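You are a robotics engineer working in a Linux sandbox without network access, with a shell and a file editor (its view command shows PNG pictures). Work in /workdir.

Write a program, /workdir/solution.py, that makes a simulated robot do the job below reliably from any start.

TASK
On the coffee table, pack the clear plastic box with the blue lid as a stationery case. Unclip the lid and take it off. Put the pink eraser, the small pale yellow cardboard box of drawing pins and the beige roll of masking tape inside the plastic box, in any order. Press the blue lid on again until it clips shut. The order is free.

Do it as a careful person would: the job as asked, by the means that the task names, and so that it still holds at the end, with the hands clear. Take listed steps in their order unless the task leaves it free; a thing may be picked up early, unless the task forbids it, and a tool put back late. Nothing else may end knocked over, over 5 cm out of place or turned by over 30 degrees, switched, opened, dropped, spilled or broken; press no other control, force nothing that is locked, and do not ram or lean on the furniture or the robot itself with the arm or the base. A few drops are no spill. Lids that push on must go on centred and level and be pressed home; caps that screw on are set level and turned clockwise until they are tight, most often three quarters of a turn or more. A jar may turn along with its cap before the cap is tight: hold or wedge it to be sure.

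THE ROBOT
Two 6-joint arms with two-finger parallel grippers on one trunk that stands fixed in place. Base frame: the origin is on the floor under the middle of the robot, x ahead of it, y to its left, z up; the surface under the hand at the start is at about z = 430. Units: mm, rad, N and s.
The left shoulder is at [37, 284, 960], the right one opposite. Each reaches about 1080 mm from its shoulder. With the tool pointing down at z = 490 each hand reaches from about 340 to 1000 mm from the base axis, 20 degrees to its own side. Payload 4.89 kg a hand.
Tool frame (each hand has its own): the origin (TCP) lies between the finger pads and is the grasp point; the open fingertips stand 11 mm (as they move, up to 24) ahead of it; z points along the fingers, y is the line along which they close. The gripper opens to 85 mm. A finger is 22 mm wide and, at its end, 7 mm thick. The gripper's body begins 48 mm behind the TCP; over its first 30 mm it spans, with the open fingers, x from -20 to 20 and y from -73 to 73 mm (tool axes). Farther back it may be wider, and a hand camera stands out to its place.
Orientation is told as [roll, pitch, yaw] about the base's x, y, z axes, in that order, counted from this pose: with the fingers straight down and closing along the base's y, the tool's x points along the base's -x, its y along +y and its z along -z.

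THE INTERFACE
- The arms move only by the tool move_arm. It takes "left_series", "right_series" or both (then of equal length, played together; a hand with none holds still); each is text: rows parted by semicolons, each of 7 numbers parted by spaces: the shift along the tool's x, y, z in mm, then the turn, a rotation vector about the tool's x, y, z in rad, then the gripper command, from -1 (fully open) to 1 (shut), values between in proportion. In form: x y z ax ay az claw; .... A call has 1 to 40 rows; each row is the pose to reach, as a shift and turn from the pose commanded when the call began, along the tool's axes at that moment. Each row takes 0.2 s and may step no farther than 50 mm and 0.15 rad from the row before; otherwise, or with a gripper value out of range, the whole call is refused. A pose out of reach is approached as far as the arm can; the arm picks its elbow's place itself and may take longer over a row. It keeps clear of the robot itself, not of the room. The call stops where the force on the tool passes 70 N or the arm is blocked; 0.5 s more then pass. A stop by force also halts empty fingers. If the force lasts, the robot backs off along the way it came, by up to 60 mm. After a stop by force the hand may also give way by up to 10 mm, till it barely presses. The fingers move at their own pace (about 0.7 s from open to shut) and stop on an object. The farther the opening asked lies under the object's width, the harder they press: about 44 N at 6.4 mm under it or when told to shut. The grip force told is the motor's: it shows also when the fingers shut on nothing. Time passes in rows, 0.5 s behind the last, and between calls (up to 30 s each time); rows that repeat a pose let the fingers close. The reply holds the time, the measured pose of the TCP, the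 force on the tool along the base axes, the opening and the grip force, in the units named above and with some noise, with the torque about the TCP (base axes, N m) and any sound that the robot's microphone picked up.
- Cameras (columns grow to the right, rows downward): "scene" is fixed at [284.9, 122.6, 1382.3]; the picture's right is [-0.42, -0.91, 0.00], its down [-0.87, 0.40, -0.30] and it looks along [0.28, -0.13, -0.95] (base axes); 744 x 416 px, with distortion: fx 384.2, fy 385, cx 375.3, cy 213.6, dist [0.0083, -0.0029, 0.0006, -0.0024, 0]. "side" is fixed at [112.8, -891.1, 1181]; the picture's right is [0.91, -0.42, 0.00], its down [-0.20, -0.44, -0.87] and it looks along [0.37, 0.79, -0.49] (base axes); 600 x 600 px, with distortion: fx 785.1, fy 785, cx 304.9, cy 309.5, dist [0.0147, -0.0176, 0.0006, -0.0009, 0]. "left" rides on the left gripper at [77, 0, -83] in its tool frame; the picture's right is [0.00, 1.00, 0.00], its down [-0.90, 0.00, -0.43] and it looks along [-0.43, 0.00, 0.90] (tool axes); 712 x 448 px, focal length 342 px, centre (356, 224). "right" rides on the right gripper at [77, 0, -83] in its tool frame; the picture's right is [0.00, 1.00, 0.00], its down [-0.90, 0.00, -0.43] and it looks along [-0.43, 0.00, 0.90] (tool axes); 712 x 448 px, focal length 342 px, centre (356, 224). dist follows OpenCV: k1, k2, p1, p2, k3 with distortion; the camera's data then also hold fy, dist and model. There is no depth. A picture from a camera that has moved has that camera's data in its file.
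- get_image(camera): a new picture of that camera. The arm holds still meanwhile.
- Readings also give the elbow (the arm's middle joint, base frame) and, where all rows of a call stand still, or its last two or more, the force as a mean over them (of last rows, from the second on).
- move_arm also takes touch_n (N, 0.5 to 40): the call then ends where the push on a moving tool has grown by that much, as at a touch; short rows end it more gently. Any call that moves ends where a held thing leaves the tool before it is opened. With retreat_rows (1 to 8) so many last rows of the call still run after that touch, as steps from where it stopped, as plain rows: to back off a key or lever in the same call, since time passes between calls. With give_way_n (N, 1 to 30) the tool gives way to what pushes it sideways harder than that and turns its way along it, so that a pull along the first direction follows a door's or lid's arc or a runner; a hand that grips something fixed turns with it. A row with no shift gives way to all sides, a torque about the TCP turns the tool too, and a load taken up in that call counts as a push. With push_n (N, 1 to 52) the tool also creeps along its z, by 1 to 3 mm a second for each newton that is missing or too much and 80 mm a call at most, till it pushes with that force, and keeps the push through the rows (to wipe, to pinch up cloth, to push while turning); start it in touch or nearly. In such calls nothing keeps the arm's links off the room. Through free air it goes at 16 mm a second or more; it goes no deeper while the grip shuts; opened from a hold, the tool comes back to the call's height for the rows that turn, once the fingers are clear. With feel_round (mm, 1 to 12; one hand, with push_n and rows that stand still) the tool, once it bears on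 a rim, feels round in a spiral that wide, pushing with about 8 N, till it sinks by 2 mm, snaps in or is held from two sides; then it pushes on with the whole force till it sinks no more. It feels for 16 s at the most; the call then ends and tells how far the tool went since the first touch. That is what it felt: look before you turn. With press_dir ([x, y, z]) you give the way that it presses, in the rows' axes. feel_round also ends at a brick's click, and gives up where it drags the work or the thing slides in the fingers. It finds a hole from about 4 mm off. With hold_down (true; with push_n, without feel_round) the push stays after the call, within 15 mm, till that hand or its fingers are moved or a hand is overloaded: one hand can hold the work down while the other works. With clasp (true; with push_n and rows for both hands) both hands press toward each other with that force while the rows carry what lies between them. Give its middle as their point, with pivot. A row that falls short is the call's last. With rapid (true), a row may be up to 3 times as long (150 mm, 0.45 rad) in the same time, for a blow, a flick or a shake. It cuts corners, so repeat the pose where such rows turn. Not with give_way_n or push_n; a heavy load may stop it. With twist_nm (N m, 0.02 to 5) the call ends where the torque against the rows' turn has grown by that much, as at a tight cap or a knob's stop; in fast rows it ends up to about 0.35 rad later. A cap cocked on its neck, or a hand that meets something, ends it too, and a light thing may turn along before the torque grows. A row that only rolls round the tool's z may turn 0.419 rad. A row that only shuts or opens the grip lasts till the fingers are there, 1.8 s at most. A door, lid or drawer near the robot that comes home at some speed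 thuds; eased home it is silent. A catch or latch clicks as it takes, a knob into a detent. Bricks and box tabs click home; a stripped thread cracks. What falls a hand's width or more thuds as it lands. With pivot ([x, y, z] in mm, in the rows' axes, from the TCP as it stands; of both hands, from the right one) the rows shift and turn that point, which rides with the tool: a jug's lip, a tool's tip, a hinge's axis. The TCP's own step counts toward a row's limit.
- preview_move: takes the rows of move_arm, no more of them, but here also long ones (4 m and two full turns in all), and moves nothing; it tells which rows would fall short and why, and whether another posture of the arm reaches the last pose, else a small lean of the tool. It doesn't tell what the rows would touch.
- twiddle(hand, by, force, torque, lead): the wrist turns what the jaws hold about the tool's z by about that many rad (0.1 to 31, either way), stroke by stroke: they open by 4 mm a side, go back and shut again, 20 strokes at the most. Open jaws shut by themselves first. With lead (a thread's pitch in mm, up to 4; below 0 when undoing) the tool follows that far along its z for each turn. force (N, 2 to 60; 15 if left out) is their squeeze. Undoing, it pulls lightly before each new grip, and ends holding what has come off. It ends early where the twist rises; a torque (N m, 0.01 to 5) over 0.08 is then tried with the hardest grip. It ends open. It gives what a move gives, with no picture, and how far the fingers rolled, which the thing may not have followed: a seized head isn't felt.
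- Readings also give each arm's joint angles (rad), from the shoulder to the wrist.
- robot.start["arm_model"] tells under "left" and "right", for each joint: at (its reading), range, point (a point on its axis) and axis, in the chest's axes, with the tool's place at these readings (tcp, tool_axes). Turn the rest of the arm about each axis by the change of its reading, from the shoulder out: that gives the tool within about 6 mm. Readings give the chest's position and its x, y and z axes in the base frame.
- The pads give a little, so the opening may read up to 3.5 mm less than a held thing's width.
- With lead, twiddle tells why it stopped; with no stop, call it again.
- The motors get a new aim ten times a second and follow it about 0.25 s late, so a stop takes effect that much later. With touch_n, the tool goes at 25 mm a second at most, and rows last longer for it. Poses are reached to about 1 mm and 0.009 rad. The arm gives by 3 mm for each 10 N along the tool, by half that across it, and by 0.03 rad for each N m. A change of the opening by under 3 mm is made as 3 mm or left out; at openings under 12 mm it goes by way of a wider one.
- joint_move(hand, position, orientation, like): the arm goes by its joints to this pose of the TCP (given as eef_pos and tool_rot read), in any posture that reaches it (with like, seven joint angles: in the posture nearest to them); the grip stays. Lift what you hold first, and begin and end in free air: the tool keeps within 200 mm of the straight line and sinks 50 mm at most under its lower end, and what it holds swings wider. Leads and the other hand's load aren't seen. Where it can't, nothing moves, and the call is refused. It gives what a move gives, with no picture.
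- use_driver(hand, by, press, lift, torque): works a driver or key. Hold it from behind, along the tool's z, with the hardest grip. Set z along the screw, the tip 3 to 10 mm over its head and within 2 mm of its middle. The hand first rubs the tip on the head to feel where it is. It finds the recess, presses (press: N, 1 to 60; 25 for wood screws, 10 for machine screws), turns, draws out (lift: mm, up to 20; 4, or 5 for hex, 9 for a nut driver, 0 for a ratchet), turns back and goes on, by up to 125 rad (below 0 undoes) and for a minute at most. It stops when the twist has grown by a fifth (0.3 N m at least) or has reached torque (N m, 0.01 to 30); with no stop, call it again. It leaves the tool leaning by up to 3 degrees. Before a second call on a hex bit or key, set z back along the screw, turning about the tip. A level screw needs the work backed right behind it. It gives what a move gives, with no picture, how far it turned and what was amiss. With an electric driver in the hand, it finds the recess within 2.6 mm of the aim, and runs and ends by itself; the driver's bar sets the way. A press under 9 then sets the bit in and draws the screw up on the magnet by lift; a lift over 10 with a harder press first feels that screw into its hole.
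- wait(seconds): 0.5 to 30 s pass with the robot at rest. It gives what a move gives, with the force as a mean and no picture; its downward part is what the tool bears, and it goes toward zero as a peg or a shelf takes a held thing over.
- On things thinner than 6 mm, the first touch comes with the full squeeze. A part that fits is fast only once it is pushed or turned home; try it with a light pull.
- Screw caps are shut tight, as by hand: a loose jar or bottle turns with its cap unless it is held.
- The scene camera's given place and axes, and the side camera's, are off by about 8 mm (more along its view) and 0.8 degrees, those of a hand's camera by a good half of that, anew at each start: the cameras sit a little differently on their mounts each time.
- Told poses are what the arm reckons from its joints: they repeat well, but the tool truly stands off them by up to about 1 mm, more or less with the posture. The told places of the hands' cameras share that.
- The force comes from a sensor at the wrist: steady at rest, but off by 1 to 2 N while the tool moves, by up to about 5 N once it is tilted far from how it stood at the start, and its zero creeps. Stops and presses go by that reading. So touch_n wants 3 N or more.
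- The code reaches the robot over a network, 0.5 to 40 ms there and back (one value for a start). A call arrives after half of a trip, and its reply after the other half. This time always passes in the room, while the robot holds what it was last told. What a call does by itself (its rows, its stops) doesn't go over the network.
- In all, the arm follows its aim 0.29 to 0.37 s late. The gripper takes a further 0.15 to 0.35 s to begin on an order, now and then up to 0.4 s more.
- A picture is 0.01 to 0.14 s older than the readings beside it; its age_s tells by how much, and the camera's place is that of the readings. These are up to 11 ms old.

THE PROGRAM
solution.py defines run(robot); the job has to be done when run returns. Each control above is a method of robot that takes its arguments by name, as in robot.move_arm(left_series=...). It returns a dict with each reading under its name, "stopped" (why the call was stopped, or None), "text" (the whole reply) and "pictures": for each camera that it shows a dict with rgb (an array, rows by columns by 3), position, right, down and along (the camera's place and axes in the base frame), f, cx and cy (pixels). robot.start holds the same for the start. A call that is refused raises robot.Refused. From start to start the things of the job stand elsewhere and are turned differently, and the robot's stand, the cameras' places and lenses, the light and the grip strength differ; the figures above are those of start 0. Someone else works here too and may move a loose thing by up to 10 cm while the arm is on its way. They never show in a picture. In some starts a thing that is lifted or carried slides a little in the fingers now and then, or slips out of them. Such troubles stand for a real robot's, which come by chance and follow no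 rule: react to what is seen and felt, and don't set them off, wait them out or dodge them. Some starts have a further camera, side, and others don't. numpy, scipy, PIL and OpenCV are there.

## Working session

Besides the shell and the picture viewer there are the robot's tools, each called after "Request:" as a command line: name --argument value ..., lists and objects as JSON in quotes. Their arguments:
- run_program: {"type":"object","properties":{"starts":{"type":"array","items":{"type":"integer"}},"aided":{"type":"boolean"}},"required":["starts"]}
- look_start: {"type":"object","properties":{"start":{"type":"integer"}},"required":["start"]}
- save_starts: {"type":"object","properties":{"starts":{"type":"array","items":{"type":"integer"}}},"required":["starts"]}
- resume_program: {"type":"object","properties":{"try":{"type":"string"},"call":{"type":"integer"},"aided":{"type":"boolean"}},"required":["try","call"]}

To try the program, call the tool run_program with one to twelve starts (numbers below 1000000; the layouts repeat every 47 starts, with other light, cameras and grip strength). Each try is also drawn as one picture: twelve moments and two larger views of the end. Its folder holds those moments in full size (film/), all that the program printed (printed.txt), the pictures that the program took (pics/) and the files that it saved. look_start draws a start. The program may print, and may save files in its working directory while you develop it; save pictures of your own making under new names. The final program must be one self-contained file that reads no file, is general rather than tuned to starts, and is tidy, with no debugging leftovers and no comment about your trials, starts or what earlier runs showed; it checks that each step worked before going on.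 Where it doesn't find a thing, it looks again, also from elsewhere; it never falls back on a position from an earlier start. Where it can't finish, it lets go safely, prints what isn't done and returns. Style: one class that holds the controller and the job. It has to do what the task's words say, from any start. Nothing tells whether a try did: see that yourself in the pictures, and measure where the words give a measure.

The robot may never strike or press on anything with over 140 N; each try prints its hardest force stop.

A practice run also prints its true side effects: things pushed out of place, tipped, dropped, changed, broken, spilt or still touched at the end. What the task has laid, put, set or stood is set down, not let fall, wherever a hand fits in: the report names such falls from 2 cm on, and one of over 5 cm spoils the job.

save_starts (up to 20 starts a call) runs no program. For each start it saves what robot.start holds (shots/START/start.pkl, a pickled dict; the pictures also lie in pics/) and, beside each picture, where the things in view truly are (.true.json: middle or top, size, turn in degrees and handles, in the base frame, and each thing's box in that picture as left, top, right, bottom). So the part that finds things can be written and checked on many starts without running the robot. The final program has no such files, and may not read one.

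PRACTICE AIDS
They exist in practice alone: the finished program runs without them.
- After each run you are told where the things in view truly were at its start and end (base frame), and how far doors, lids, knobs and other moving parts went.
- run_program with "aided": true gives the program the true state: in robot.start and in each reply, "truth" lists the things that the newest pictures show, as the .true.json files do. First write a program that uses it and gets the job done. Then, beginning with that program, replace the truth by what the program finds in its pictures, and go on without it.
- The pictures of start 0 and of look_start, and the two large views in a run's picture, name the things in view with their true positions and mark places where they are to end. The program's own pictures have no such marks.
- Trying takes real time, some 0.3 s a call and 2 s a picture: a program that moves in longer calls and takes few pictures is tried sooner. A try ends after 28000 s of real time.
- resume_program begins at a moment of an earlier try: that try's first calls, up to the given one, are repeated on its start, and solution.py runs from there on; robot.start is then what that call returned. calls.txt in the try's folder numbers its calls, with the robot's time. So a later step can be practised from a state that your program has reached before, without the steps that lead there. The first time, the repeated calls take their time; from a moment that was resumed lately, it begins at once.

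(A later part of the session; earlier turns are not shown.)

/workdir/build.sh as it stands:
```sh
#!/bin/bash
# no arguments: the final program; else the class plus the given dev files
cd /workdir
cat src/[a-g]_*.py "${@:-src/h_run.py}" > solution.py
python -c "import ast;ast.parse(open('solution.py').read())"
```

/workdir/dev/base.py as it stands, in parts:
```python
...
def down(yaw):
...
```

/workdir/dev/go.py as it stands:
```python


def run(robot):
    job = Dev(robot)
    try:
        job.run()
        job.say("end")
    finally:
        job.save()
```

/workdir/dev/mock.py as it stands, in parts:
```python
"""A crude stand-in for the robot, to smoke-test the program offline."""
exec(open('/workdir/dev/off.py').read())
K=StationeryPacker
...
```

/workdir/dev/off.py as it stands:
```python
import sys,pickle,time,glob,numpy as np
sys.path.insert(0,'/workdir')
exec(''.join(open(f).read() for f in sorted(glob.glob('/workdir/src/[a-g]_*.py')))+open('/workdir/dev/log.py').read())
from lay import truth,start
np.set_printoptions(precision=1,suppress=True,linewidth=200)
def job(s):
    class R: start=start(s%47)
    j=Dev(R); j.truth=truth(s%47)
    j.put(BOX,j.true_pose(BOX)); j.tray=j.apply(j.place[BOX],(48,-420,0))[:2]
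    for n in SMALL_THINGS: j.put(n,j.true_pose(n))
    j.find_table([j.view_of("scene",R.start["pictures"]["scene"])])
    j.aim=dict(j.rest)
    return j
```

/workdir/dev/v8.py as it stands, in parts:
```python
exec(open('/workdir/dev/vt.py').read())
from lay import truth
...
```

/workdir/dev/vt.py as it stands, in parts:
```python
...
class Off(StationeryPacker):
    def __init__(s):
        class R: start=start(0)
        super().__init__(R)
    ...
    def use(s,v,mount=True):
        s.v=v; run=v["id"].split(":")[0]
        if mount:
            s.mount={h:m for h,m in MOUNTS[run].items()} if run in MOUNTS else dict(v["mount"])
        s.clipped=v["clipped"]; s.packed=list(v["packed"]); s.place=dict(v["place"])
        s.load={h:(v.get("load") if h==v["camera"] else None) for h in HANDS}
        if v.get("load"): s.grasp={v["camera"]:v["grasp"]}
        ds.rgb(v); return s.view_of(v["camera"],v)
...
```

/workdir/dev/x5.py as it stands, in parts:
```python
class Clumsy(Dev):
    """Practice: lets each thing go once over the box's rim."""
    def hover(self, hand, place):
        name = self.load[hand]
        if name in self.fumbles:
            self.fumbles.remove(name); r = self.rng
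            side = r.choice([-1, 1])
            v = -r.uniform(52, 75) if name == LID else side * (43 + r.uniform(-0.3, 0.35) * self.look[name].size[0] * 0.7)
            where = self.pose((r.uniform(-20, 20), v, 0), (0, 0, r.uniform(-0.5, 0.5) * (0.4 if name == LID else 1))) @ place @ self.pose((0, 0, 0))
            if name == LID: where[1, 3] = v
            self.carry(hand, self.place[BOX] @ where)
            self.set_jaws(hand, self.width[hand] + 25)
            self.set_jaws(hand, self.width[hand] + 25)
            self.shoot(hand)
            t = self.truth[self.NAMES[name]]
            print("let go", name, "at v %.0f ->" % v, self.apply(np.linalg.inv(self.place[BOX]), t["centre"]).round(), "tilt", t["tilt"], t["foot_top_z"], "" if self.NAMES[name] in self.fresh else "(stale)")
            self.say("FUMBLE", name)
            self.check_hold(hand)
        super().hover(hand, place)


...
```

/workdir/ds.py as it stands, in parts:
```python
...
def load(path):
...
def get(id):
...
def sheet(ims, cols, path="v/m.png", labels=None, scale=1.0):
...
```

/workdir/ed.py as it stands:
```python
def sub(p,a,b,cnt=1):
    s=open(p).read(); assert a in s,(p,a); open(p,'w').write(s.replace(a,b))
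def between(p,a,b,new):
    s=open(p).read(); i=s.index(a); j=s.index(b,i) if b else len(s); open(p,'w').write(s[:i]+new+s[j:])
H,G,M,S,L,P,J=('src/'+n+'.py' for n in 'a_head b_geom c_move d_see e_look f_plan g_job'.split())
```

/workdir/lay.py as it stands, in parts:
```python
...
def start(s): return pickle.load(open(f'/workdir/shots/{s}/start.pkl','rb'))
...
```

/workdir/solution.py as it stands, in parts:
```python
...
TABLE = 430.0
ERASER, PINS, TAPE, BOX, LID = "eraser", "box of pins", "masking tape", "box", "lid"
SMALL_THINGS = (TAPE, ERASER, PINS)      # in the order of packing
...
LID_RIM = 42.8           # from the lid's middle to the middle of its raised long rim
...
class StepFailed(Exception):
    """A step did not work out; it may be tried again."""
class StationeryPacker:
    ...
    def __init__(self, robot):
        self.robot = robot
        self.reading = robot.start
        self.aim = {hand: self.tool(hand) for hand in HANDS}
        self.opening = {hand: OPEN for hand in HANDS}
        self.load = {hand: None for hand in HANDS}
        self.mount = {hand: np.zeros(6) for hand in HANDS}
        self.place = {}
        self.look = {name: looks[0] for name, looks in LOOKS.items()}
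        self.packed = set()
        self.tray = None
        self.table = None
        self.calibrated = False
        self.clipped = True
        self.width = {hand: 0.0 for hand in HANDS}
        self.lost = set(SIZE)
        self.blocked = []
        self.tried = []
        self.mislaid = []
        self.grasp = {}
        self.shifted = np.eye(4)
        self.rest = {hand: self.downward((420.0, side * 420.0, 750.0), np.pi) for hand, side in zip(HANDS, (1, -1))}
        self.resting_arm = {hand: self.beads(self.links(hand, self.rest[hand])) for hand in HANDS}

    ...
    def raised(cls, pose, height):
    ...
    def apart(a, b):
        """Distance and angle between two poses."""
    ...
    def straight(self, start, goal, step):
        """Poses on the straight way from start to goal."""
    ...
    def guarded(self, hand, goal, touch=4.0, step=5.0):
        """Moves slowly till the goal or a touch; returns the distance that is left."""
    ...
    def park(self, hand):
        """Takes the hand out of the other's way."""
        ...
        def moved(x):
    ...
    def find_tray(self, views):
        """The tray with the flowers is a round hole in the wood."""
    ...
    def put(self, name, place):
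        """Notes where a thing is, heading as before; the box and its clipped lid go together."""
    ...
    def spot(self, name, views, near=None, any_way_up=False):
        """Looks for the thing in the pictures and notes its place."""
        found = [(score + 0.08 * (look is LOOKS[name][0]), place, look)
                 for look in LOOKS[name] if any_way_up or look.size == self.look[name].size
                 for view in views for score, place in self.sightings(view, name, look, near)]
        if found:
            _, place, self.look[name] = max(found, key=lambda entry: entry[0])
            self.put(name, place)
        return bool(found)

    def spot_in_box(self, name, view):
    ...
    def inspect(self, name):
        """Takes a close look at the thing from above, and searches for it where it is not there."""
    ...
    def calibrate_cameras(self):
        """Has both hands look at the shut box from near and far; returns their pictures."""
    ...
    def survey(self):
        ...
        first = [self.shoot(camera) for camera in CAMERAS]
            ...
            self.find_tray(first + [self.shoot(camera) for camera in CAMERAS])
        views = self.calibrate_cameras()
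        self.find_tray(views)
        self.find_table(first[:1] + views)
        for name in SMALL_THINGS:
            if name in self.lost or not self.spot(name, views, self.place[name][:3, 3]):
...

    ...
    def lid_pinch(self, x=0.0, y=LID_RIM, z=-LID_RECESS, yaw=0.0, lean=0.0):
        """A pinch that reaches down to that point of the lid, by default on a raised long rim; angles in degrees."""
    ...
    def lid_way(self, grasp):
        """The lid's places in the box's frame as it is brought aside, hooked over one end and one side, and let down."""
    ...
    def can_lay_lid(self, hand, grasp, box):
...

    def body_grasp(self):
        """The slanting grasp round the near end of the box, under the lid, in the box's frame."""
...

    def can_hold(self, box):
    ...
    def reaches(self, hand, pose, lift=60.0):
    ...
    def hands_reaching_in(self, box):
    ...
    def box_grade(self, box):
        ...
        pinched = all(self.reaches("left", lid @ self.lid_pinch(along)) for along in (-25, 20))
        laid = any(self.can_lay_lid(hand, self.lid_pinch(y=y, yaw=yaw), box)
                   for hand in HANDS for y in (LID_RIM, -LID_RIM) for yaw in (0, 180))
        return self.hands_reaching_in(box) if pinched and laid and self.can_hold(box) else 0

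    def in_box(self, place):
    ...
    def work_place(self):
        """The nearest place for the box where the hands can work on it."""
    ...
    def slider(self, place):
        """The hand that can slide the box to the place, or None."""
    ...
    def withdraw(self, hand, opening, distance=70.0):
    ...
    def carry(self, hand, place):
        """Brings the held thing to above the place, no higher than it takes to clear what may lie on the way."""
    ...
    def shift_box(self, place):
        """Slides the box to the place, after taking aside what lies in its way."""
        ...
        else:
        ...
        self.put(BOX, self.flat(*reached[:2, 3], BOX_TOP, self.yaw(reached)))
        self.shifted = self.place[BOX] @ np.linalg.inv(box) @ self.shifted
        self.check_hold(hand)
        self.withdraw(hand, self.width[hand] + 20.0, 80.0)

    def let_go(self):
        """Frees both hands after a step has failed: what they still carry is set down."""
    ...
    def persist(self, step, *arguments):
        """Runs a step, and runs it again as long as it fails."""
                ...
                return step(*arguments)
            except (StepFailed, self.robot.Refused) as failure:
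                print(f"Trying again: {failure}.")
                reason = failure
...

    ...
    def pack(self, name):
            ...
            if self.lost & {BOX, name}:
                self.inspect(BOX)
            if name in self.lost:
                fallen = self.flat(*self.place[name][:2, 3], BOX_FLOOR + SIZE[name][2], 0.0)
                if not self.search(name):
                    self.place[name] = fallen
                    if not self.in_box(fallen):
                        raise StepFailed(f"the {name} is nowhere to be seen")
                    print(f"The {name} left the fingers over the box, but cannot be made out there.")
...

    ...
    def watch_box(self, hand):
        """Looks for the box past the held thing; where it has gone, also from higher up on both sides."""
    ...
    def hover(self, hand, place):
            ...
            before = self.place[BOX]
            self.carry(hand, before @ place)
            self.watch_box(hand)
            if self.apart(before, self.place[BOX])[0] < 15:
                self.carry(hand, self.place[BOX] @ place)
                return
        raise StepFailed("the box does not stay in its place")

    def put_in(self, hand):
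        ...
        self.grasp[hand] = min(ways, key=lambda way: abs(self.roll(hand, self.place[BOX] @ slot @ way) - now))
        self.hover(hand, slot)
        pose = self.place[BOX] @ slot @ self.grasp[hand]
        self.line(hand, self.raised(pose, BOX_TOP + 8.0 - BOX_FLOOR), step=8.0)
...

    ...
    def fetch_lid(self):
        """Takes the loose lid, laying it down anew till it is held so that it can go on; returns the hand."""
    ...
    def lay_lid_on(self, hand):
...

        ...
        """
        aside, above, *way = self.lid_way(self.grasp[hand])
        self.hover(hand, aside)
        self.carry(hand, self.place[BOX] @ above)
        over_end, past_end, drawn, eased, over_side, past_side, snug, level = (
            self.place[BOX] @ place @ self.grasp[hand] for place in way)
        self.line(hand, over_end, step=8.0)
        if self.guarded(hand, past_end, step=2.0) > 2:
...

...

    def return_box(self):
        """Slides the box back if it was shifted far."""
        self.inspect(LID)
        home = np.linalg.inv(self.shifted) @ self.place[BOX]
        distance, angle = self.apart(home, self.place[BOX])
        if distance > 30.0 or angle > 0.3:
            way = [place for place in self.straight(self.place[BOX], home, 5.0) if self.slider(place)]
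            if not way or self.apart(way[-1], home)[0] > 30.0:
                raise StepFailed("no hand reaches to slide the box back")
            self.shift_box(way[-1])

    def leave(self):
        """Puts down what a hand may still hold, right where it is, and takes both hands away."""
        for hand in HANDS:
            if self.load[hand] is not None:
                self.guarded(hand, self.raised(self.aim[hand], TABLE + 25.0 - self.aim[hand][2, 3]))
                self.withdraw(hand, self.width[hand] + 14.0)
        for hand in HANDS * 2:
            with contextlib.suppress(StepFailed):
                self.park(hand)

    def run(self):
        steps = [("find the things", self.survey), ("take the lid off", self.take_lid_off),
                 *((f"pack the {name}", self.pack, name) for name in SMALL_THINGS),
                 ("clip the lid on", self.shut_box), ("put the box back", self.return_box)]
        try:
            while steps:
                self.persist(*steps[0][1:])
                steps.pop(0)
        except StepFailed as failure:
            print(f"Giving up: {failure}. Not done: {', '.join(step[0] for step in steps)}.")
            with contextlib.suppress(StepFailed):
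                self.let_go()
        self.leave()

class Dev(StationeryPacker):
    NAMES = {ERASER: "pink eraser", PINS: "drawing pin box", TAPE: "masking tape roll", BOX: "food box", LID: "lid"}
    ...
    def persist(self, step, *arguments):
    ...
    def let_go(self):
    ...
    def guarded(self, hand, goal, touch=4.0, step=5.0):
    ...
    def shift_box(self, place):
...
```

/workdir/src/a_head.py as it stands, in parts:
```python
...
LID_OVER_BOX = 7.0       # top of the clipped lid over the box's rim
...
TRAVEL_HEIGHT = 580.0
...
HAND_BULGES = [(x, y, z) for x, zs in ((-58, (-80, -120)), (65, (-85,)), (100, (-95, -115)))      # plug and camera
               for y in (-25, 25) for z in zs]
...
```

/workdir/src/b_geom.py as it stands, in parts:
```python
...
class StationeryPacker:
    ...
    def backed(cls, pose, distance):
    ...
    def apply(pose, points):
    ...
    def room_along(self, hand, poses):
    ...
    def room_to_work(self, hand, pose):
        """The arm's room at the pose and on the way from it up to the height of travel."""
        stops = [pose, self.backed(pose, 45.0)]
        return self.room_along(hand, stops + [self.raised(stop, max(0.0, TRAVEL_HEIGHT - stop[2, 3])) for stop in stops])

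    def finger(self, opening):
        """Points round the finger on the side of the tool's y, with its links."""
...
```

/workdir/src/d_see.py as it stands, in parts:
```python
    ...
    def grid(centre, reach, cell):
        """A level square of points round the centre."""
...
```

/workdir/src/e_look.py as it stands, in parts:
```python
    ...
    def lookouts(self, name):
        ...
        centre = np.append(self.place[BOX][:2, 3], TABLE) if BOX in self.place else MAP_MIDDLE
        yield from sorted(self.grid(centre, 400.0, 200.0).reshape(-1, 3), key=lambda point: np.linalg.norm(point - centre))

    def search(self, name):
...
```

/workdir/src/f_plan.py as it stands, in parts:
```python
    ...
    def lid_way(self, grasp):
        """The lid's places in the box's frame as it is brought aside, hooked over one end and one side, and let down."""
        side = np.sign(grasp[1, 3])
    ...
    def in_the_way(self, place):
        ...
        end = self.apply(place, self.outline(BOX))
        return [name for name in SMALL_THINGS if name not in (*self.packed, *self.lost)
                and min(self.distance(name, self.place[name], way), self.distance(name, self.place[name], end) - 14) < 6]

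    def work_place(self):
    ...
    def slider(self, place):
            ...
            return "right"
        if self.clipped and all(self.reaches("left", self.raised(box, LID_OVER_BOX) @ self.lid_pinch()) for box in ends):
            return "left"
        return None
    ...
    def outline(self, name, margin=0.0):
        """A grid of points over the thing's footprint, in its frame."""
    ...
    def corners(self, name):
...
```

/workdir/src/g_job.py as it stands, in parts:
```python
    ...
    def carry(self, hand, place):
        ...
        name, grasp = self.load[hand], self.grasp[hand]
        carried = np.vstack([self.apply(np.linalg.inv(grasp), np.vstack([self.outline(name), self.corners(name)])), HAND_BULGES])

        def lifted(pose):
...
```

Request:
run_program --starts '[122,126,85,86,87,88,89,90,91,92,93,123]'

```text
start 122: the program ran to its end; ended at 457 s after 272 calls; force stops 0; side effects: none; picture: runs/035_start122/film.png
truly, at the start (base frame, mm): food box middle [729.0, -49.0, 460.0], turned -135.0 degrees; pink eraser middle [771.0, -191.0, 435.0], turned -16.0 degrees; drawing pin box middle [711.0, 96.0, 440.0], turned 20.0 degrees; masking tape roll middle [533.0, 164.0, 439.0], turned -9.0 degrees; lid middle [729.0, -49.0, 489.0], turned -135.0 degrees; tied bunch of tulips middle [1025.0, -305.0, 678.0], turned -135.0 degrees; frosted candle glass middle [950.0, -351.0, 472.0], turned -135.0 degrees
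truly, at the end (base frame, mm): food box middle [722.0, -51.0, 460.0], turned -135.0 degrees; pink eraser middle [757.0, -17.0, 439.0], turned -46.0 degrees; drawing pin box middle [734.0, -42.0, 444.0], turned -45.0 degrees; masking tape roll middle [692.0, -82.0, 443.0], turned -39.0 degrees
truly, parts that move: hearth-side table leaf turns from 0 (shut) to 90 (open) degrees: -0 at the start, -0 to -0 on the way, -0 at the end; sofa-side table leaf turns from 0 (shut) to 90 (open) degrees: -0 at the start, -0 to -0 on the way, -0 at the end
Trying again: the fingers missed the eraser.
Trying again: the eraser has moved.
Trying again: the lid slipped out of the fingers.

start 126: the program ran to its end; ended at 440 s after 251 calls; force stops 0; side effects: none; picture: runs/035_start126/film.png
truly, at the start (base frame, mm): food box middle [742.0, -35.0, 460.0], turned -135.0 degrees; pink eraser middle [735.0, -411.0, 435.0], turned -43.0 degrees; drawing pin box middle [680.0, -165.0, 440.0], turned -100.0 degrees; masking tape roll middle [803.0, 166.0, 439.0], turned -126.0 degrees; lid middle [742.0, -35.0, 489.0], turned -135.0 degrees
truly, at the end (base frame, mm): food box middle [734.0, -38.0, 460.0], turned -135.0 degrees; pink eraser middle [767.0, -4.0, 439.0], turned -46.0 degrees; drawing pin box middle [745.0, -28.0, 444.0], turned -46.0 degrees; masking tape roll middle [701.0, -68.0, 443.0], turned -159.0 degrees
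truly, parts that move: sofa-side table leaf turns from 0 (shut) to 90 (open) degrees: -0 at the start, -0 to -0 on the way, -0 at the end; hearth-side table leaf turns from 0 (shut) to 90 (open) degrees: -0 at the start, -0 to -0 on the way, -0 at the end
Trying again: the lid slipped out of the fingers.

start 85: the program ran to its end; ended at 335 s after 212 calls; force stops 0; side effects: none; picture: runs/035_start85/film.png
truly, at the start (base frame, mm): food box middle [656.0, 68.0, 460.0], turned -135.0 degrees; pink eraser middle [775.0, -54.0, 435.0], turned -18.0 degrees; drawing pin box middle [411.0, 16.0, 440.0], turned 140.0 degrees; masking tape roll middle [768.0, 246.0, 439.0], turned 166.0 degrees; tied bunch of tulips middle [952.0, -188.0, 678.0], turned -135.0 degrees; glass jar with ribbon middle [952.0, -188.0, 521.0], turned -160.0 degrees; frosted candle glass middle [878.0, -234.0, 472.0], turned -135.0 degrees; lid middle [656.0, 68.0, 489.0], turned -135.0 degrees; round silver tray middle [987.0, -195.0, 441.0], turned -135.0 degrees; marble coaster middle [1065.0, -153.0, 462.0], turned -103.0 degrees
truly, at the end (base frame, mm): food box middle [645.0, 63.0, 460.0], turned -135.0 degrees; pink eraser middle [681.0, 99.0, 439.0], turned -45.0 degrees; drawing pin box middle [656.0, 74.0, 444.0], turned 135.0 degrees; masking tape roll middle [615.0, 32.0, 443.0], turned 139.0 degrees
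truly, parts that move: hearth-side table leaf turns from 0 (shut) to 90 (open) degrees: -0 at the start, -0 to -0 on the way, -0 at the end; sofa-side table leaf turns from 0 (shut) to 90 (open) degrees: -0 at the start, -0 to -0 on the way, -0 at the end

start 86: the program ran to its end; ended at 366 s after 217 calls; force stops 0; side effects: none; picture: runs/035_start86/film.png
truly, at the start (base frame, mm): food box middle [688.0, -90.0, 460.0], turned -135.0 degrees; pink eraser middle [825.0, -164.0, 435.0], turned -142.0 degrees; drawing pin box middle [542.0, -112.0, 440.0], turned -41.0 degrees; masking tape roll middle [412.0, 38.0, 439.0], turned -46.0 degrees; lid middle [688.0, -90.0, 489.0], turned -135.0 degrees; tied bunch of tulips middle [984.0, -346.0, 678.0], turned -135.0 degrees; frosted candle glass middle [909.0, -392.0, 472.0], turned -135.0 degrees
truly, at the end (base frame, mm): food box middle [675.0, -94.0, 460.0], turned -135.0 degrees; pink eraser middle [711.0, -60.0, 439.0], turned -46.0 degrees; drawing pin box middle [686.0, -84.0, 444.0], turned -45.0 degrees; masking tape roll middle [644.0, -125.0, 443.0], turned -135.0 degrees
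truly, parts that move: hearth-side leaf support slides from 0 (shut) to 150 (open) mm: 0 at the start, 0 to 0 on the way, 0 at the end; hearth-side table leaf turns from 0 (shut) to 90 (open) degrees: -0 at the start, -0 to -0 on the way, -0 at the end

start 87: the program ran to its end; ended at 365 s after 222 calls; force stops 0; side effects: none; picture: runs/035_start87/film.png
truly, at the start (base frame, mm): food box middle [618.0, 106.0, 460.0], turned -135.0 degrees; pink eraser middle [668.0, -114.0, 435.0], turned -31.0 degrees; drawing pin box middle [439.0, -15.0, 440.0], turned 140.0 degrees; masking tape roll middle [663.0, 247.0, 439.0], turned 65.0 degrees; tied bunch of tulips middle [914.0, -150.0, 678.0], turned -135.0 degrees; lid middle [618.0, 106.0, 489.0], turned -135.0 degrees; frosted candle glass middle [839.0, -196.0, 472.0], turned -135.0 degrees; glass jar with ribbon middle [914.0, -150.0, 521.0], turned -160.0 degrees
truly, at the end (base frame, mm): food box middle [608.0, 104.0, 460.0], turned -135.0 degrees; pink eraser middle [642.0, 140.0, 439.0], turned -45.0 degrees; drawing pin box middle [618.0, 115.0, 444.0], turned 135.0 degrees; masking tape roll middle [575.0, 75.0, 443.0], turned -23.0 degrees; lid middle [608.0, 104.0, 489.0], turned -135.0 degrees
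truly, parts that move: hearth-side table leaf turns from 0 (shut) to 90 (open) degrees: -0 at the start, -0 to -0 on the way, -0 at the end
Trying again: the eraser has moved.

start 88: the program ran to its end; ended at 449 s after 258 calls; force stops 0; side effects: none; picture: runs/035_start88/film.png
truly, at the start (base frame, mm): food box middle [793.0, 15.0, 460.0], turned -135.0 degrees; pink eraser middle [926.0, -100.0, 435.0], turned 82.0 degrees; drawing pin box middle [386.0, -40.0, 440.0], turned -7.0 degrees; masking tape roll middle [515.0, 113.0, 439.0], turned -54.0 degrees; tied bunch of tulips middle [1088.0, -241.0, 678.0], turned -135.0 degrees; frosted candle glass middle [1014.0, -287.0, 472.0], turned -135.0 degrees
truly, at the end (base frame, mm): food box middle [783.0, 9.0, 460.0], turned -135.0 degrees; pink eraser middle [819.0, 43.0, 439.0], turned 135.0 degrees; drawing pin box middle [792.0, 21.0, 444.0], turned -45.0 degrees; masking tape roll middle [750.0, -21.0, 443.0], turned -143.0 degrees
truly, parts that move: sofa-side table leaf turns from 0 (shut) to 90 (open) degrees: -0 at the start, -0 to -0 on the way, -0 at the end; hearth-side table leaf turns from 0 (shut) to 90 (open) degrees: -0 at the start, -0 to -0 on the way, -0 at the end
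Trying again: the masking tape slipped out of the fingers.

start 89: the program ran to its end; ended at 359 s after 217 calls; force stops 0; side effects: none; picture: runs/035_start89/film.png
truly, at the start (base frame, mm): food box middle [714.0, 81.0, 460.0], turned -135.0 degrees; pink eraser middle [600.0, -61.0, 435.0], turned -104.0 degrees; drawing pin box middle [505.0, 76.0, 440.0], turned -19.0 degrees; masking tape roll middle [718.0, 335.0, 439.0], turned 83.0 degrees; tied bunch of tulips middle [1010.0, -175.0, 678.0], turned -135.0 degrees; frosted candle glass middle [936.0, -221.0, 472.0], turned -135.0 degrees; glass jar with ribbon middle [1010.0, -175.0, 521.0], turned -160.0 degrees; lid middle [714.0, 81.0, 489.0], turned -135.0 degrees; round silver tray middle [1045.0, -182.0, 441.0], turned -135.0 degrees; hearth-side table leaf middle [699.0, -319.0, 298.0], turned to -0.0 degrees (shut 0.0, open 90.0)
truly, at the end (base frame, mm): food box middle [706.0, 77.0, 460.0], turned -135.0 degrees; pink eraser middle [741.0, 110.0, 439.0], turned -45.0 degrees; drawing pin box middle [717.0, 87.0, 444.0], turned -45.0 degrees; masking tape roll middle [675.0, 48.0, 443.0], turned 20.0 degrees
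truly, parts that move: hearth-side table leaf turns from 0 (shut) to 90 (open) degrees: -0 at the start, -0 to -0 on the way, -0 at the end; sofa-side table leaf turns from 0 (shut) to 90 (open) degrees: -0 at the start, -0 to -0 on the way, -0 at the end

start 90: the program ran to its end; ended at 408 s after 243 calls; force stops 0; side effects: none; picture: runs/035_start90/film.png
truly, at the start (base frame, mm): food box middle [616.0, 108.0, 460.0], turned -135.0 degrees; pink eraser middle [520.0, -114.0, 435.0], turned -7.0 degrees; drawing pin box middle [338.0, 33.0, 440.0], turned 63.0 degrees; masking tape roll middle [494.0, 57.0, 439.0], turned -137.0 degrees; tied bunch of tulips middle [912.0, -148.0, 678.0], turned -135.0 degrees; frosted candle glass middle [837.0, -194.0, 472.0], turned -135.0 degrees; glass jar with ribbon middle [911.0, -148.0, 521.0], turned -160.0 degrees; hearth-side leaf support middle [734.0, -214.0, 395.0], slid to 0.0 (shut 0.0, open 150.0); lid middle [616.0, 108.0, 489.0], turned -135.0 degrees; round silver tray middle [947.0, -155.0, 441.0], turned -135.0 degrees; hearth-side table leaf middle [629.0, -319.0, 298.0], turned to -0.0 degrees (shut 0.0, open 90.0)
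truly, at the end (base frame, mm): food box middle [606.0, 104.0, 460.0], turned -135.0 degrees; pink eraser middle [639.0, 141.0, 439.0], turned -44.0 degrees; drawing pin box middle [617.0, 113.0, 444.0], turned 135.0 degrees; masking tape roll middle [574.0, 74.0, 443.0], turned 129.0 degrees; lid middle [606.0, 104.0, 489.0], turned -135.0 degrees
truly, parts that move: hearth-side leaf support slides from 0 (shut) to 150 (open) mm: 0 at the start, 0 to 0 on the way, 0 at the end; hearth-side table leaf turns from 0 (shut) to 90 (open) degrees: -0 at the start, -0 to -0 on the way, -0 at the end; sofa-side table leaf turns from 0 (shut) to 90 (open) degrees: -0 at the start, -0 to -0 on the way, -0 at the end
Trying again: the lid slipped out of the fingers.

start 91: the program ran to its end; ended at 376 s after 223 calls; force stops 0; side effects: none; picture: runs/035_start91/film.png
truly, at the start (base frame, mm): food box middle [741.0, 54.0, 460.0], turned -135.0 degrees; pink eraser middle [723.0, -94.0, 435.0], turned -133.0 degrees; drawing pin box middle [508.0, -41.0, 440.0], turned -165.0 degrees; masking tape roll middle [810.0, 170.0, 439.0], turned 145.0 degrees; lid middle [741.0, 54.0, 489.0], turned -135.0 degrees; hearth-side table leaf middle [629.0, -248.0, 298.0], turned to -0.0 degrees (shut 0.0, open 90.0); frosted candle glass middle [962.0, -248.0, 472.0], turned -135.0 degrees
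truly, at the end (base frame, mm): food box middle [727.0, 48.0, 460.0], turned -136.0 degrees; pink eraser middle [762.0, 82.0, 439.0], turned -46.0 degrees; drawing pin box middle [738.0, 58.0, 444.0], turned 134.0 degrees; masking tape roll middle [695.0, 20.0, 443.0], turned 51.0 degrees
truly, parts that move: hearth-side table leaf turns from 0 (shut) to 90 (open) degrees: -0 at the start, -0 to -0 on the way, -0 at the end; sofa-side table leaf turns from 0 (shut) to 90 (open) degrees: -0 at the start, -0 to -0 on the way, -0 at the end

start 92: the program ran to its end; ended at 357 s after 215 calls; force stops 0; side effects: none; picture: runs/035_start92/film.png
truly, at the start (base frame, mm): food box middle [655.0, 69.0, 460.0], turned -135.0 degrees; pink eraser middle [559.0, -77.0, 435.0], turned 38.0 degrees; drawing pin box middle [515.0, 81.0, 440.0], turned -143.0 degrees; masking tape roll middle [386.0, 69.0, 439.0], turned 76.0 degrees; tied bunch of tulips middle [951.0, -187.0, 678.0], turned -135.0 degrees; glass jar with ribbon middle [951.0, -187.0, 521.0], turned -160.0 degrees; frosted candle glass middle [877.0, -233.0, 472.0], turned -135.0 degrees; lid middle [655.0, 69.0, 489.0], turned -135.0 degrees; round silver tray middle [986.0, -194.0, 441.0], turned -135.0 degrees; marble coaster middle [1064.0, -152.0, 462.0], turned -103.0 degrees; marble coaster middle [1064.0, -152.0, 454.0], turned -107.0 degrees; marble coaster middle [1064.0, -152.0, 446.0], turned -111.0 degrees; marble coaster middle [1064.0, -152.0, 438.0], turned -115.0 degrees
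truly, at the end (base frame, mm): food box middle [643.0, 62.0, 460.0], turned -135.0 degrees; pink eraser middle [680.0, 97.0, 439.0], turned 135.0 degrees; drawing pin box middle [654.0, 73.0, 444.0], turned 135.0 degrees; masking tape roll middle [612.0, 31.0, 443.0], turned -11.0 degrees
truly, parts that move: hearth-side table leaf turns from 0 (shut) to 90 (open) degrees: -0 at the start, -0 to -0 on the way, -0 at the end; sofa-side table leaf turns from 0 (shut) to 90 (open) degrees: -0 at the start, -0 to -0 on the way, -0 at the end

start 93: the program ran to its end; ended at 402 s after 246 calls; force stops 0; side effects: none; picture: runs/035_start93/film.png
truly, at the start (base frame, mm): food box middle [610.0, 185.0, 460.0], turned -135.0 degrees; pink eraser middle [762.0, -196.0, 435.0], turned 77.0 degrees; drawing pin box middle [416.0, 80.0, 440.0], turned -12.0 degrees; masking tape roll middle [683.0, 375.0, 439.0], turned -97.0 degrees; tied bunch of tulips middle [905.0, -71.0, 678.0], turned -135.0 degrees; lid middle [610.0, 185.0, 489.0], turned -135.0 degrees; glass jar with ribbon middle [905.0, -71.0, 521.0], turned -160.0 degrees; frosted candle glass middle [831.0, -117.0, 472.0], turned -135.0 degrees; hearth-side leaf support middle [734.0, -143.0, 395.0], slid to 0.0 (shut 0.0, open 150.0); round silver tray middle [940.0, -78.0, 441.0], turned -135.0 degrees
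truly, at the end (base frame, mm): food box middle [599.0, 175.0, 460.0], turned -125.0 degrees; pink eraser middle [628.0, 215.0, 439.0], turned 145.0 degrees; drawing pin box middle [608.0, 187.0, 444.0], turned -35.0 degrees; masking tape roll middle [574.0, 140.0, 443.0], turned -148.0 degrees; lid middle [599.0, 175.0, 489.0], turned -125.0 degrees
truly, parts that move: hearth-side leaf support slides from 0 (shut) to 150 (open) mm: 0 at the start, 0 to 0 on the way, 0 at the end; hearth-side table leaf turns from 0 (shut) to 90 (open) degrees: -0 at the start, -0 to -0 on the way, -0 at the end; sofa-side table leaf turns from 0 (shut) to 90 (open) degrees: -0 at the start, -0 to -0 on the way, -0 at the end
Trying again: the masking tape has moved.

start 123: the program ran to its end; ended at 466 s after 264 calls; force stops 0; side effects: none; picture: runs/035_start123/film.png
truly, at the start (base frame, mm): food box middle [620.0, 175.0, 460.0], turned -135.0 degrees; pink eraser middle [648.0, 83.0, 435.0], turned 142.0 degrees; drawing pin box middle [521.0, 70.0, 440.0], turned 148.0 degrees; masking tape roll middle [540.0, 268.0, 439.0], turned -138.0 degrees; tied bunch of tulips middle [916.0, -81.0, 678.0], turned -135.0 degrees; lid middle [620.0, 175.0, 489.0], turned -135.0 degrees; frosted candle glass middle [841.0, -127.0, 472.0], turned -135.0 degrees
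truly, at the end (base frame, mm): food box middle [610.0, 163.0, 460.0], turned -124.0 degrees; pink eraser middle [630.0, 206.0, 439.0], turned 148.0 degrees; drawing pin box middle [618.0, 176.0, 444.0], turned 146.0 degrees; masking tape roll middle [587.0, 128.0, 443.0], turned 140.0 degrees; lid middle [610.0, 163.0, 489.0], turned -124.0 degrees
truly, parts that move: hearth-side table leaf turns from 0 (shut) to 90 (open) degrees: -0 at the start, -0 to -0 on the way, -0 at the end; sofa-side table leaf turns from 0 (shut) to 90 (open) degrees: -0 at the start, -0 to -0 on the way, -0 at the end
Trying again: the masking tape has moved.
```

```bash
cd /workdir; cat > chk.sh <<'EOF'
#!/bin/bash
# summary of logged runs: ./chk.sh 035
for d in /workdir/runs/$1_start*; do
  echo "$(basename $d): $(grep -h 'heard' $d/log.txt | sed -E 's/.*heard: //' | tr '\n' ' ') reach $(grep -c 'out of reach' $d/log.txt) | $(grep -h 'lid grasp' $d/log.txt | tail -1 | awk '{print $4}') | $(grep -h examined $d/log.txt | tail -1 | sed -E 's/.* ([0-9.]+) *\] (tilt [0-9.]+).*/\1 \2/') | lay $(grep -h 'touch in lay' $d/log.txt | awk '{print $7}' | tr '\n' ' ') | put $(grep -h 'touch in put_in' $d/log.txt | awk '{print $7}' | tr '\n' ' ') | missed $(grep MISSED $d/log.txt | grep -vc check_neigh)"
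done
EOF
chmod +x chk.sh; ./chk.sh 035; ls runs/035_start85/film | head -20; cat > ends.py <<'EOF'
import sys,glob,ds,cv2
ims=[];lab=[]
for d in sorted(glob.glob(f"runs/{sys.argv[1]}_start*")):
    f=sorted(glob.glob(d+"/pics/*_left.png")+glob.glob(d+"/pics/*_right.png"),key=lambda p:int(p.split("/")[-1].split("_")[0]))[-1]
    ims.append(cv2.imread(f)[60:400,150:560,::-1]); lab.append(d.split("_")[-1])
ds.sheet(ims,6,"v/m.png",lab,scale=0.6)
EOF
python ends.py 035
```

```text
035_start122: pop snap  reach 0 | right | 499.5 tilt 1.4 | lay  | put 4.9 1.4 7.0  | missed 0
035_start123: pop snap  reach 0 | left | 498. tilt 0.6 | lay  | put 0.6 3.3  | missed 0
035_start126: pop snap  reach 0 | right | 500.1 tilt 1.3 | lay  | put 5.7 1.1 4.1  | missed 0
035_start85: pop snap  reach 0 | left | 500.4 tilt 2.3 | lay  | put 0.9 1.0 3.1  | missed 0
035_start86: pop snap  reach 0 | right | 499.4 tilt 0.8 | lay  | put 1.1 2.6 4.1  | missed 0
035_start87: pop snap  reach 0 | left | 498. tilt 0.9 | lay  | put 1.5 3.9  | missed 1
035_start88: pop snap  reach 0 | right | 499.6 tilt 1.4 | lay  | put 1.1 5.0 4.0  | missed 1
035_start89: pop snap  reach 0 | right | 498.9 tilt 1.1 | lay  | put 1.2 4.1  | missed 0
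035_start90: pop snap  reach 0 | right | 498.7 tilt 0.6 | lay  | put 3.7 6.4  | missed 1
035_start91: pop snap  reach 0 | left | 498.9 tilt 0.6 | lay  | put 0.8 3.8  | missed 0
035_start92: pop snap  reach 0 | right | 499.4 tilt 0.4 | lay  | put 1.3 3.4 3.6  | missed 0
035_start93: pop snap  reach 0 | left | 498.6 tilt 0.5 | lay  | put 1.2 1.5 3.9  | missed 0
00_0s.png
01_13s.png
02_37s.png
03_58s.png
04_85s.png
05_103s.png
06_131s.png
07_157s.png
08_198s.png
09_236s.png
10_293s.png
11_335s.png
```

View /workdir/v/m.png

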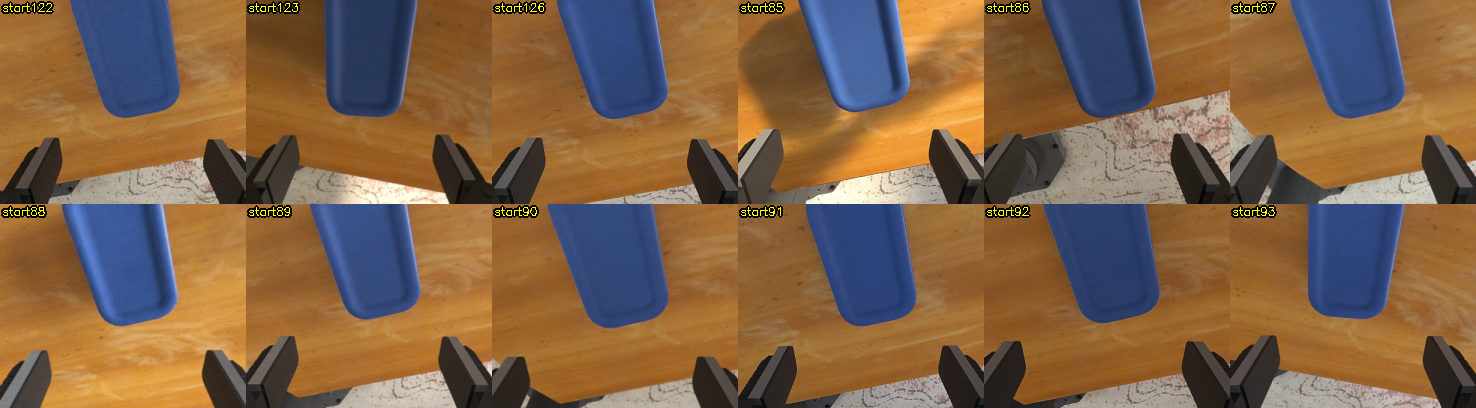

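```bash
cd /workdir && ls runs/031_start71 runs/030_start71; grep -h "spot box" runs/031_start71/log.txt | awk '{print $1,$5,$(NF-8),$(NF-7),$(NF-6)}' | head -3; cat > /tmp/x.py <<'EOF'
from ed import *
sub(G,"        self.shifted = np.eye(4)\n","        self.home = None\n")
sub(L,'''        """Looks for the thing in the pictures and notes its place."""
''','''        """Looks for the thing in the pictures and notes its place.

        A box that has jumped was moved by someone else, and from then on belongs where it is.
        """
''')
sub(L,'''            self.put(name, place)
        return bool(found)
''','''            box = self.place.get(BOX)
            self.put(name, place)
            if self.home is not None and self.apart(box, self.place[BOX])[0] > 25.0:
                self.home = self.place[BOX] @ np.linalg.inv(box) @ self.home
        return bool(found)
''')
sub(L,'''        views = self.calibrate_cameras()
        self.find_tray(views)
''','''        views = self.calibrate_cameras()
        self.home = self.place[BOX]
        self.find_tray(views)
''')
sub(J,"        self.shifted = self.place[BOX] @ np.linalg.inv(box) @ self.shifted\n","")
between(J,'    def return_box(self','    def leave(','''    def return_box(self):
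        """Slides the box back if the work has taken it far from where it belongs."""
        self.inspect(LID)
        distance, angle = self.apart(self.home, self.place[BOX])
        if distance > 33.0 or angle > 0.38:
            way = [place for place in self.straight(self.place[BOX], self.home, 5.0) if self.slider(place)]
            if not way or self.apart(way[-1], self.home)[0] > 33.0:
                raise StepFailed("no hand reaches to slide the box back")
            self.shift_box(way[-1])

''')
# reach after the box has been moved
sub(J,'''    def hover(self, hand, place):
        """Brings the held thing over a place in the box's frame, following the box if that has moved."""
''','''    def hover(self, hand, places):
        """Brings the held thing over the first of its places in the box's frame, following a box that has moved."""
''')
sub(J,'''            self.carry(hand, before @ place)
            self.watch_box(hand)
            if self.apart(before, self.place[BOX])[0] < 15:
                self.carry(hand, self.place[BOX] @ place)
                return
''','''            self.carry(hand, before @ places[0])
            self.watch_box(hand)
            if self.apart(before, self.place[BOX])[0] < 15:
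                self.carry(hand, self.place[BOX] @ places[0])
                return
            if not all(self.reaches(hand, self.place[BOX] @ place @ self.grasp[hand]) for place in places):
                raise StepFailed(f"the box has been moved out of the {hand} hand's reach")
''')
sub(J,"        self.hover(hand, slot)\n","        self.hover(hand, [slot])\n")
sub(J,'''        aside, above, *way = self.lid_way(self.grasp[hand])
        self.hover(hand, aside)
        self.carry(hand, self.place[BOX] @ above)
        over_end, past_end, drawn, eased, over_side, past_side, snug, level = (
            self.place[BOX] @ place @ self.grasp[hand] for place in way)
''','''        way = self.lid_way(self.grasp[hand])
        self.hover(hand, way)
        self.carry(hand, self.place[BOX] @ way[1])
        over_end, past_end, drawn, eased, over_side, past_side, snug, level = (
            self.place[BOX] @ place @ self.grasp[hand] for place in way[2:])
''')
sub(P,'''        laid = any(self.can_lay_lid(hand, self.lid_pinch(y=y, yaw=yaw), box)
                   for hand in HANDS for y in (LID_RIM, -LID_RIM) for yaw in (0, 180))
        return self.hands_reaching_in(box) if pinched and laid and self.can_hold(box) else 0
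''','''        return self.hands_reaching_in(box) if pinched and self.can_hold(box) and self.can_shut(box) else 0
''')
sub(P,'''    def body_grasp(self):''','''    def can_shut(self, box):
        return any(self.can_lay_lid(hand, self.lid_pinch(y=y, yaw=yaw), box)
                   for hand in HANDS for y in (LID_RIM, -LID_RIM) for yaw in (0, 180))

    def body_grasp(self):''')
sub(J,'''            self.inspect(BOX)
        self.inspect(LID)
        if not self.clipped:
            hand = self.fetch_lid()
''','''            self.inspect(BOX)
        self.inspect(LID)
        if not self.clipped:
            if not self.can_shut(self.place[BOX]):
                self.shift_box(self.work_place())
            hand = self.fetch_lid()
''')
between(J,'    def leave(self',None,'''    def leave(self):
        """Puts down what a hand may still hold, right where it is, and takes both hands away."""
        for hand in HANDS:
            if self.load[hand] is not None:
                self.guarded(hand, self.raised(self.aim[hand], TABLE + 25.0 - self.aim[hand][2, 3]))
                self.withdraw(hand, self.width[hand] + 14.0)
        for hand in HANDS * 2:
            with contextlib.suppress(*self.failures):
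                self.park(hand)

    def run(self):
        steps = [("find the things", self.survey), ("take the lid off", self.take_lid_off),
                 *((f"pack the {name}", self.pack, name) for name in SMALL_THINGS),
                 ("clip the lid on", self.shut_box), ("put the box back", self.return_box)]
        try:
            while steps:
                self.persist(*steps[0][1:])
                steps.pop(0)
        except StepFailed as failure:
            print(f"Giving up: {failure}. Not done: {', '.join(step[0] for step in steps)}.")
            with contextlib.suppress(*self.failures):
                self.let_go()
        finally:
            self.leave()
''')
sub(J,"            except (StepFailed, self.robot.Refused) as failure:\n","            except self.failures as failure:\n")
sub(G,"        self.reading = robot.start\n","        self.failures = StepFailed, robot.Refused\n        self.reading = robot.start\n")
sub('dev/x5.py','''    def hover(self, hand, place):
''','''    def hover(self, hand, places):
        place = places[0]
''')
sub('dev/x5.py',"super().hover(hand, place)","super().hover(hand, places)")
sub('dev/off.py',"class R: start=start(s%47)","class R: start=start(s%47); Refused=KeyboardInterrupt")
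sub('dev/vt.py',"class R: start=start(0)","class R: start=start(0); Refused=KeyboardInterrupt")
EOF
python /tmp/x.py; ./build.sh; awk 'length>120{print FILENAME":"FNR": "length}' src/*.py; python - <<'EOF'
import re,ast
s=open('/workdir/solution.py').read()
t=ast.parse(s)
names=[n.id for a in t.body if isinstance(a,ast.Assign) for x in a.targets for n in ast.walk(x) if isinstance(n,ast.Name)]
names+=[f.name for c in t.body if isinstance(c,ast.ClassDef) for f in c.body if isinstance(f,ast.FunctionDef)]
print([n for n in names if len(re.findall(r'\b'+n+r'\b',s))<2])
print([a for a in set(re.findall(r'self\.(\w+) =',s)) if len(re.findall(r'self\.'+a+r'\b',s))<2])
EOF
cd dev; timeout 500 python mock.py 9 36 2>&1 | tail -5
```

```text
runs/030_start71:
calls.txt
film
film.png
log.txt
pics
printed.txt
solution.py
table.pkl
views.pkl

runs/031_start71:
calls.txt
film
film.png
log.txt
pics
printed.txt
solution.py
table.pkl
views.pkl
t3 pins ] look0 err
t68 pins 450. ] look0
t206 inspect:box ] look0 err
src/b_geom.py:148: 121
src/e_look.py:118: 123
src/f_plan.py:21: 121
src/f_plan.py:92: 121
src/f_plan.py:118: 121
src/g_job.py:42: 129
['__init__']
[]
9 t312 pictures 59 clipped True {'masking tape': array([-131.,  -11.,  -39.]), 'eraser': array([-72., -11., -46.]), 'box of pins': array([-102.,  -11.,  -37.])} box moved 0
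36 t308 pictures 55 clipped True {'masking tape': array([-36.,  84., -39.]), 'eraser': array([ 23.,  84., -46.]), 'box of pins': array([ -7.,  84., -37.])} box moved 0
```

```bash
cd /workdir && cat > /tmp/x.py <<'EOF'
from ed import *
import subprocess
print(subprocess.run("awk 'length>120' src/*.py",shell=True,capture_output=True,text=True).stdout)
sub(G,'''        stops = [pose, self.backed(pose, 45.0)]
        return self.room_along(hand, stops + [self.raised(stop, max(0.0, TRAVEL_HEIGHT - stop[2, 3])) for stop in stops])
''','''        stops = [pose, self.backed(pose, 45.0)]
        stops += [self.raised(stop, max(0.0, TRAVEL_HEIGHT - stop[2, 3])) for stop in stops]
        return self.room_along(hand, stops)
''')
sub(L,'''        yield from sorted(self.grid(centre, 400.0, 200.0).reshape(-1, 3), key=lambda point: np.linalg.norm(point - centre))
''','''        points = self.grid(centre, 400.0, 200.0).reshape(-1, 3)
        yield from sorted(points, key=lambda point: np.linalg.norm(point - centre))
''')
sub(P,'''"""The lid's places in the box's frame as it is brought aside, hooked over one end and one side, and let down."""''','''"""The lid's places in the box's frame: aside, above, hooked over one end and one side, and let down."""''')
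sub(P,'''        return [name for name in SMALL_THINGS if name not in (*self.packed, *self.lost)
                and min(self.distance(name, self.place[name], way), self.distance(name, self.place[name], end) - 14) < 6]
''','''        return [name for name in SMALL_THINGS if name not in self.packed | self.lost
                and (self.distance(name, self.place[name], way) < 6 or self.distance(name, self.place[name], end) < 20)]
''')
sub(P,'''        if self.clipped and all(self.reaches("left", self.raised(box, LID_OVER_BOX) @ self.lid_pinch()) for box in ends):
''','''        pinch = self.raised(self.lid_pinch(), LID_OVER_BOX)
        if self.clipped and all(self.reaches("left", box @ pinch) for box in ends):
''')
sub(J,'''        carried = np.vstack([self.apply(np.linalg.inv(grasp), np.vstack([self.outline(name), self.corners(name)])), HAND_BULGES])
''','''        body = np.vstack([self.outline(name), self.corners(name)])
        carried = np.vstack([self.apply(np.linalg.inv(grasp), body), HAND_BULGES])
''')
sub('dev/vt.py','s.packed=list(v["packed"])','s.packed=set(v["packed"])')
EOF
python /tmp/x.py;  awk 'length>120{print FILENAME":"FNR": "length}' src/*.py; cd dev; timeout 500 python mock.py 12 2>&1 | tail -5; cd ..; ./build.sh dev/log.py dev/go.py && echo built
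```

```text
        return self.room_along(hand, stops + [self.raised(stop, max(0.0, TRAVEL_HEIGHT - stop[2, 3])) for stop in stops])
        yield from sorted(self.grid(centre, 400.0, 200.0).reshape(-1, 3), key=lambda point: np.linalg.norm(point - centre))
        """The lid's places in the box's frame as it is brought aside, hooked over one end and one side, and let down."""
                and min(self.distance(name, self.place[name], way), self.distance(name, self.place[name], end) - 14) < 6]
        if self.clipped and all(self.reaches("left", self.raised(box, LID_OVER_BOX) @ self.lid_pinch()) for box in ends):
        carried = np.vstack([self.apply(np.linalg.inv(grasp), np.vstack([self.outline(name), self.corners(name)])), HAND_BULGES])

12 t224 pictures 44 clipped True {'masking tape': array([-14.,   0., -39.]), 'eraser': array([ 44.,  -0., -46.]), 'box of pins': array([ 15.,   0., -37.])} box moved 0
built
```

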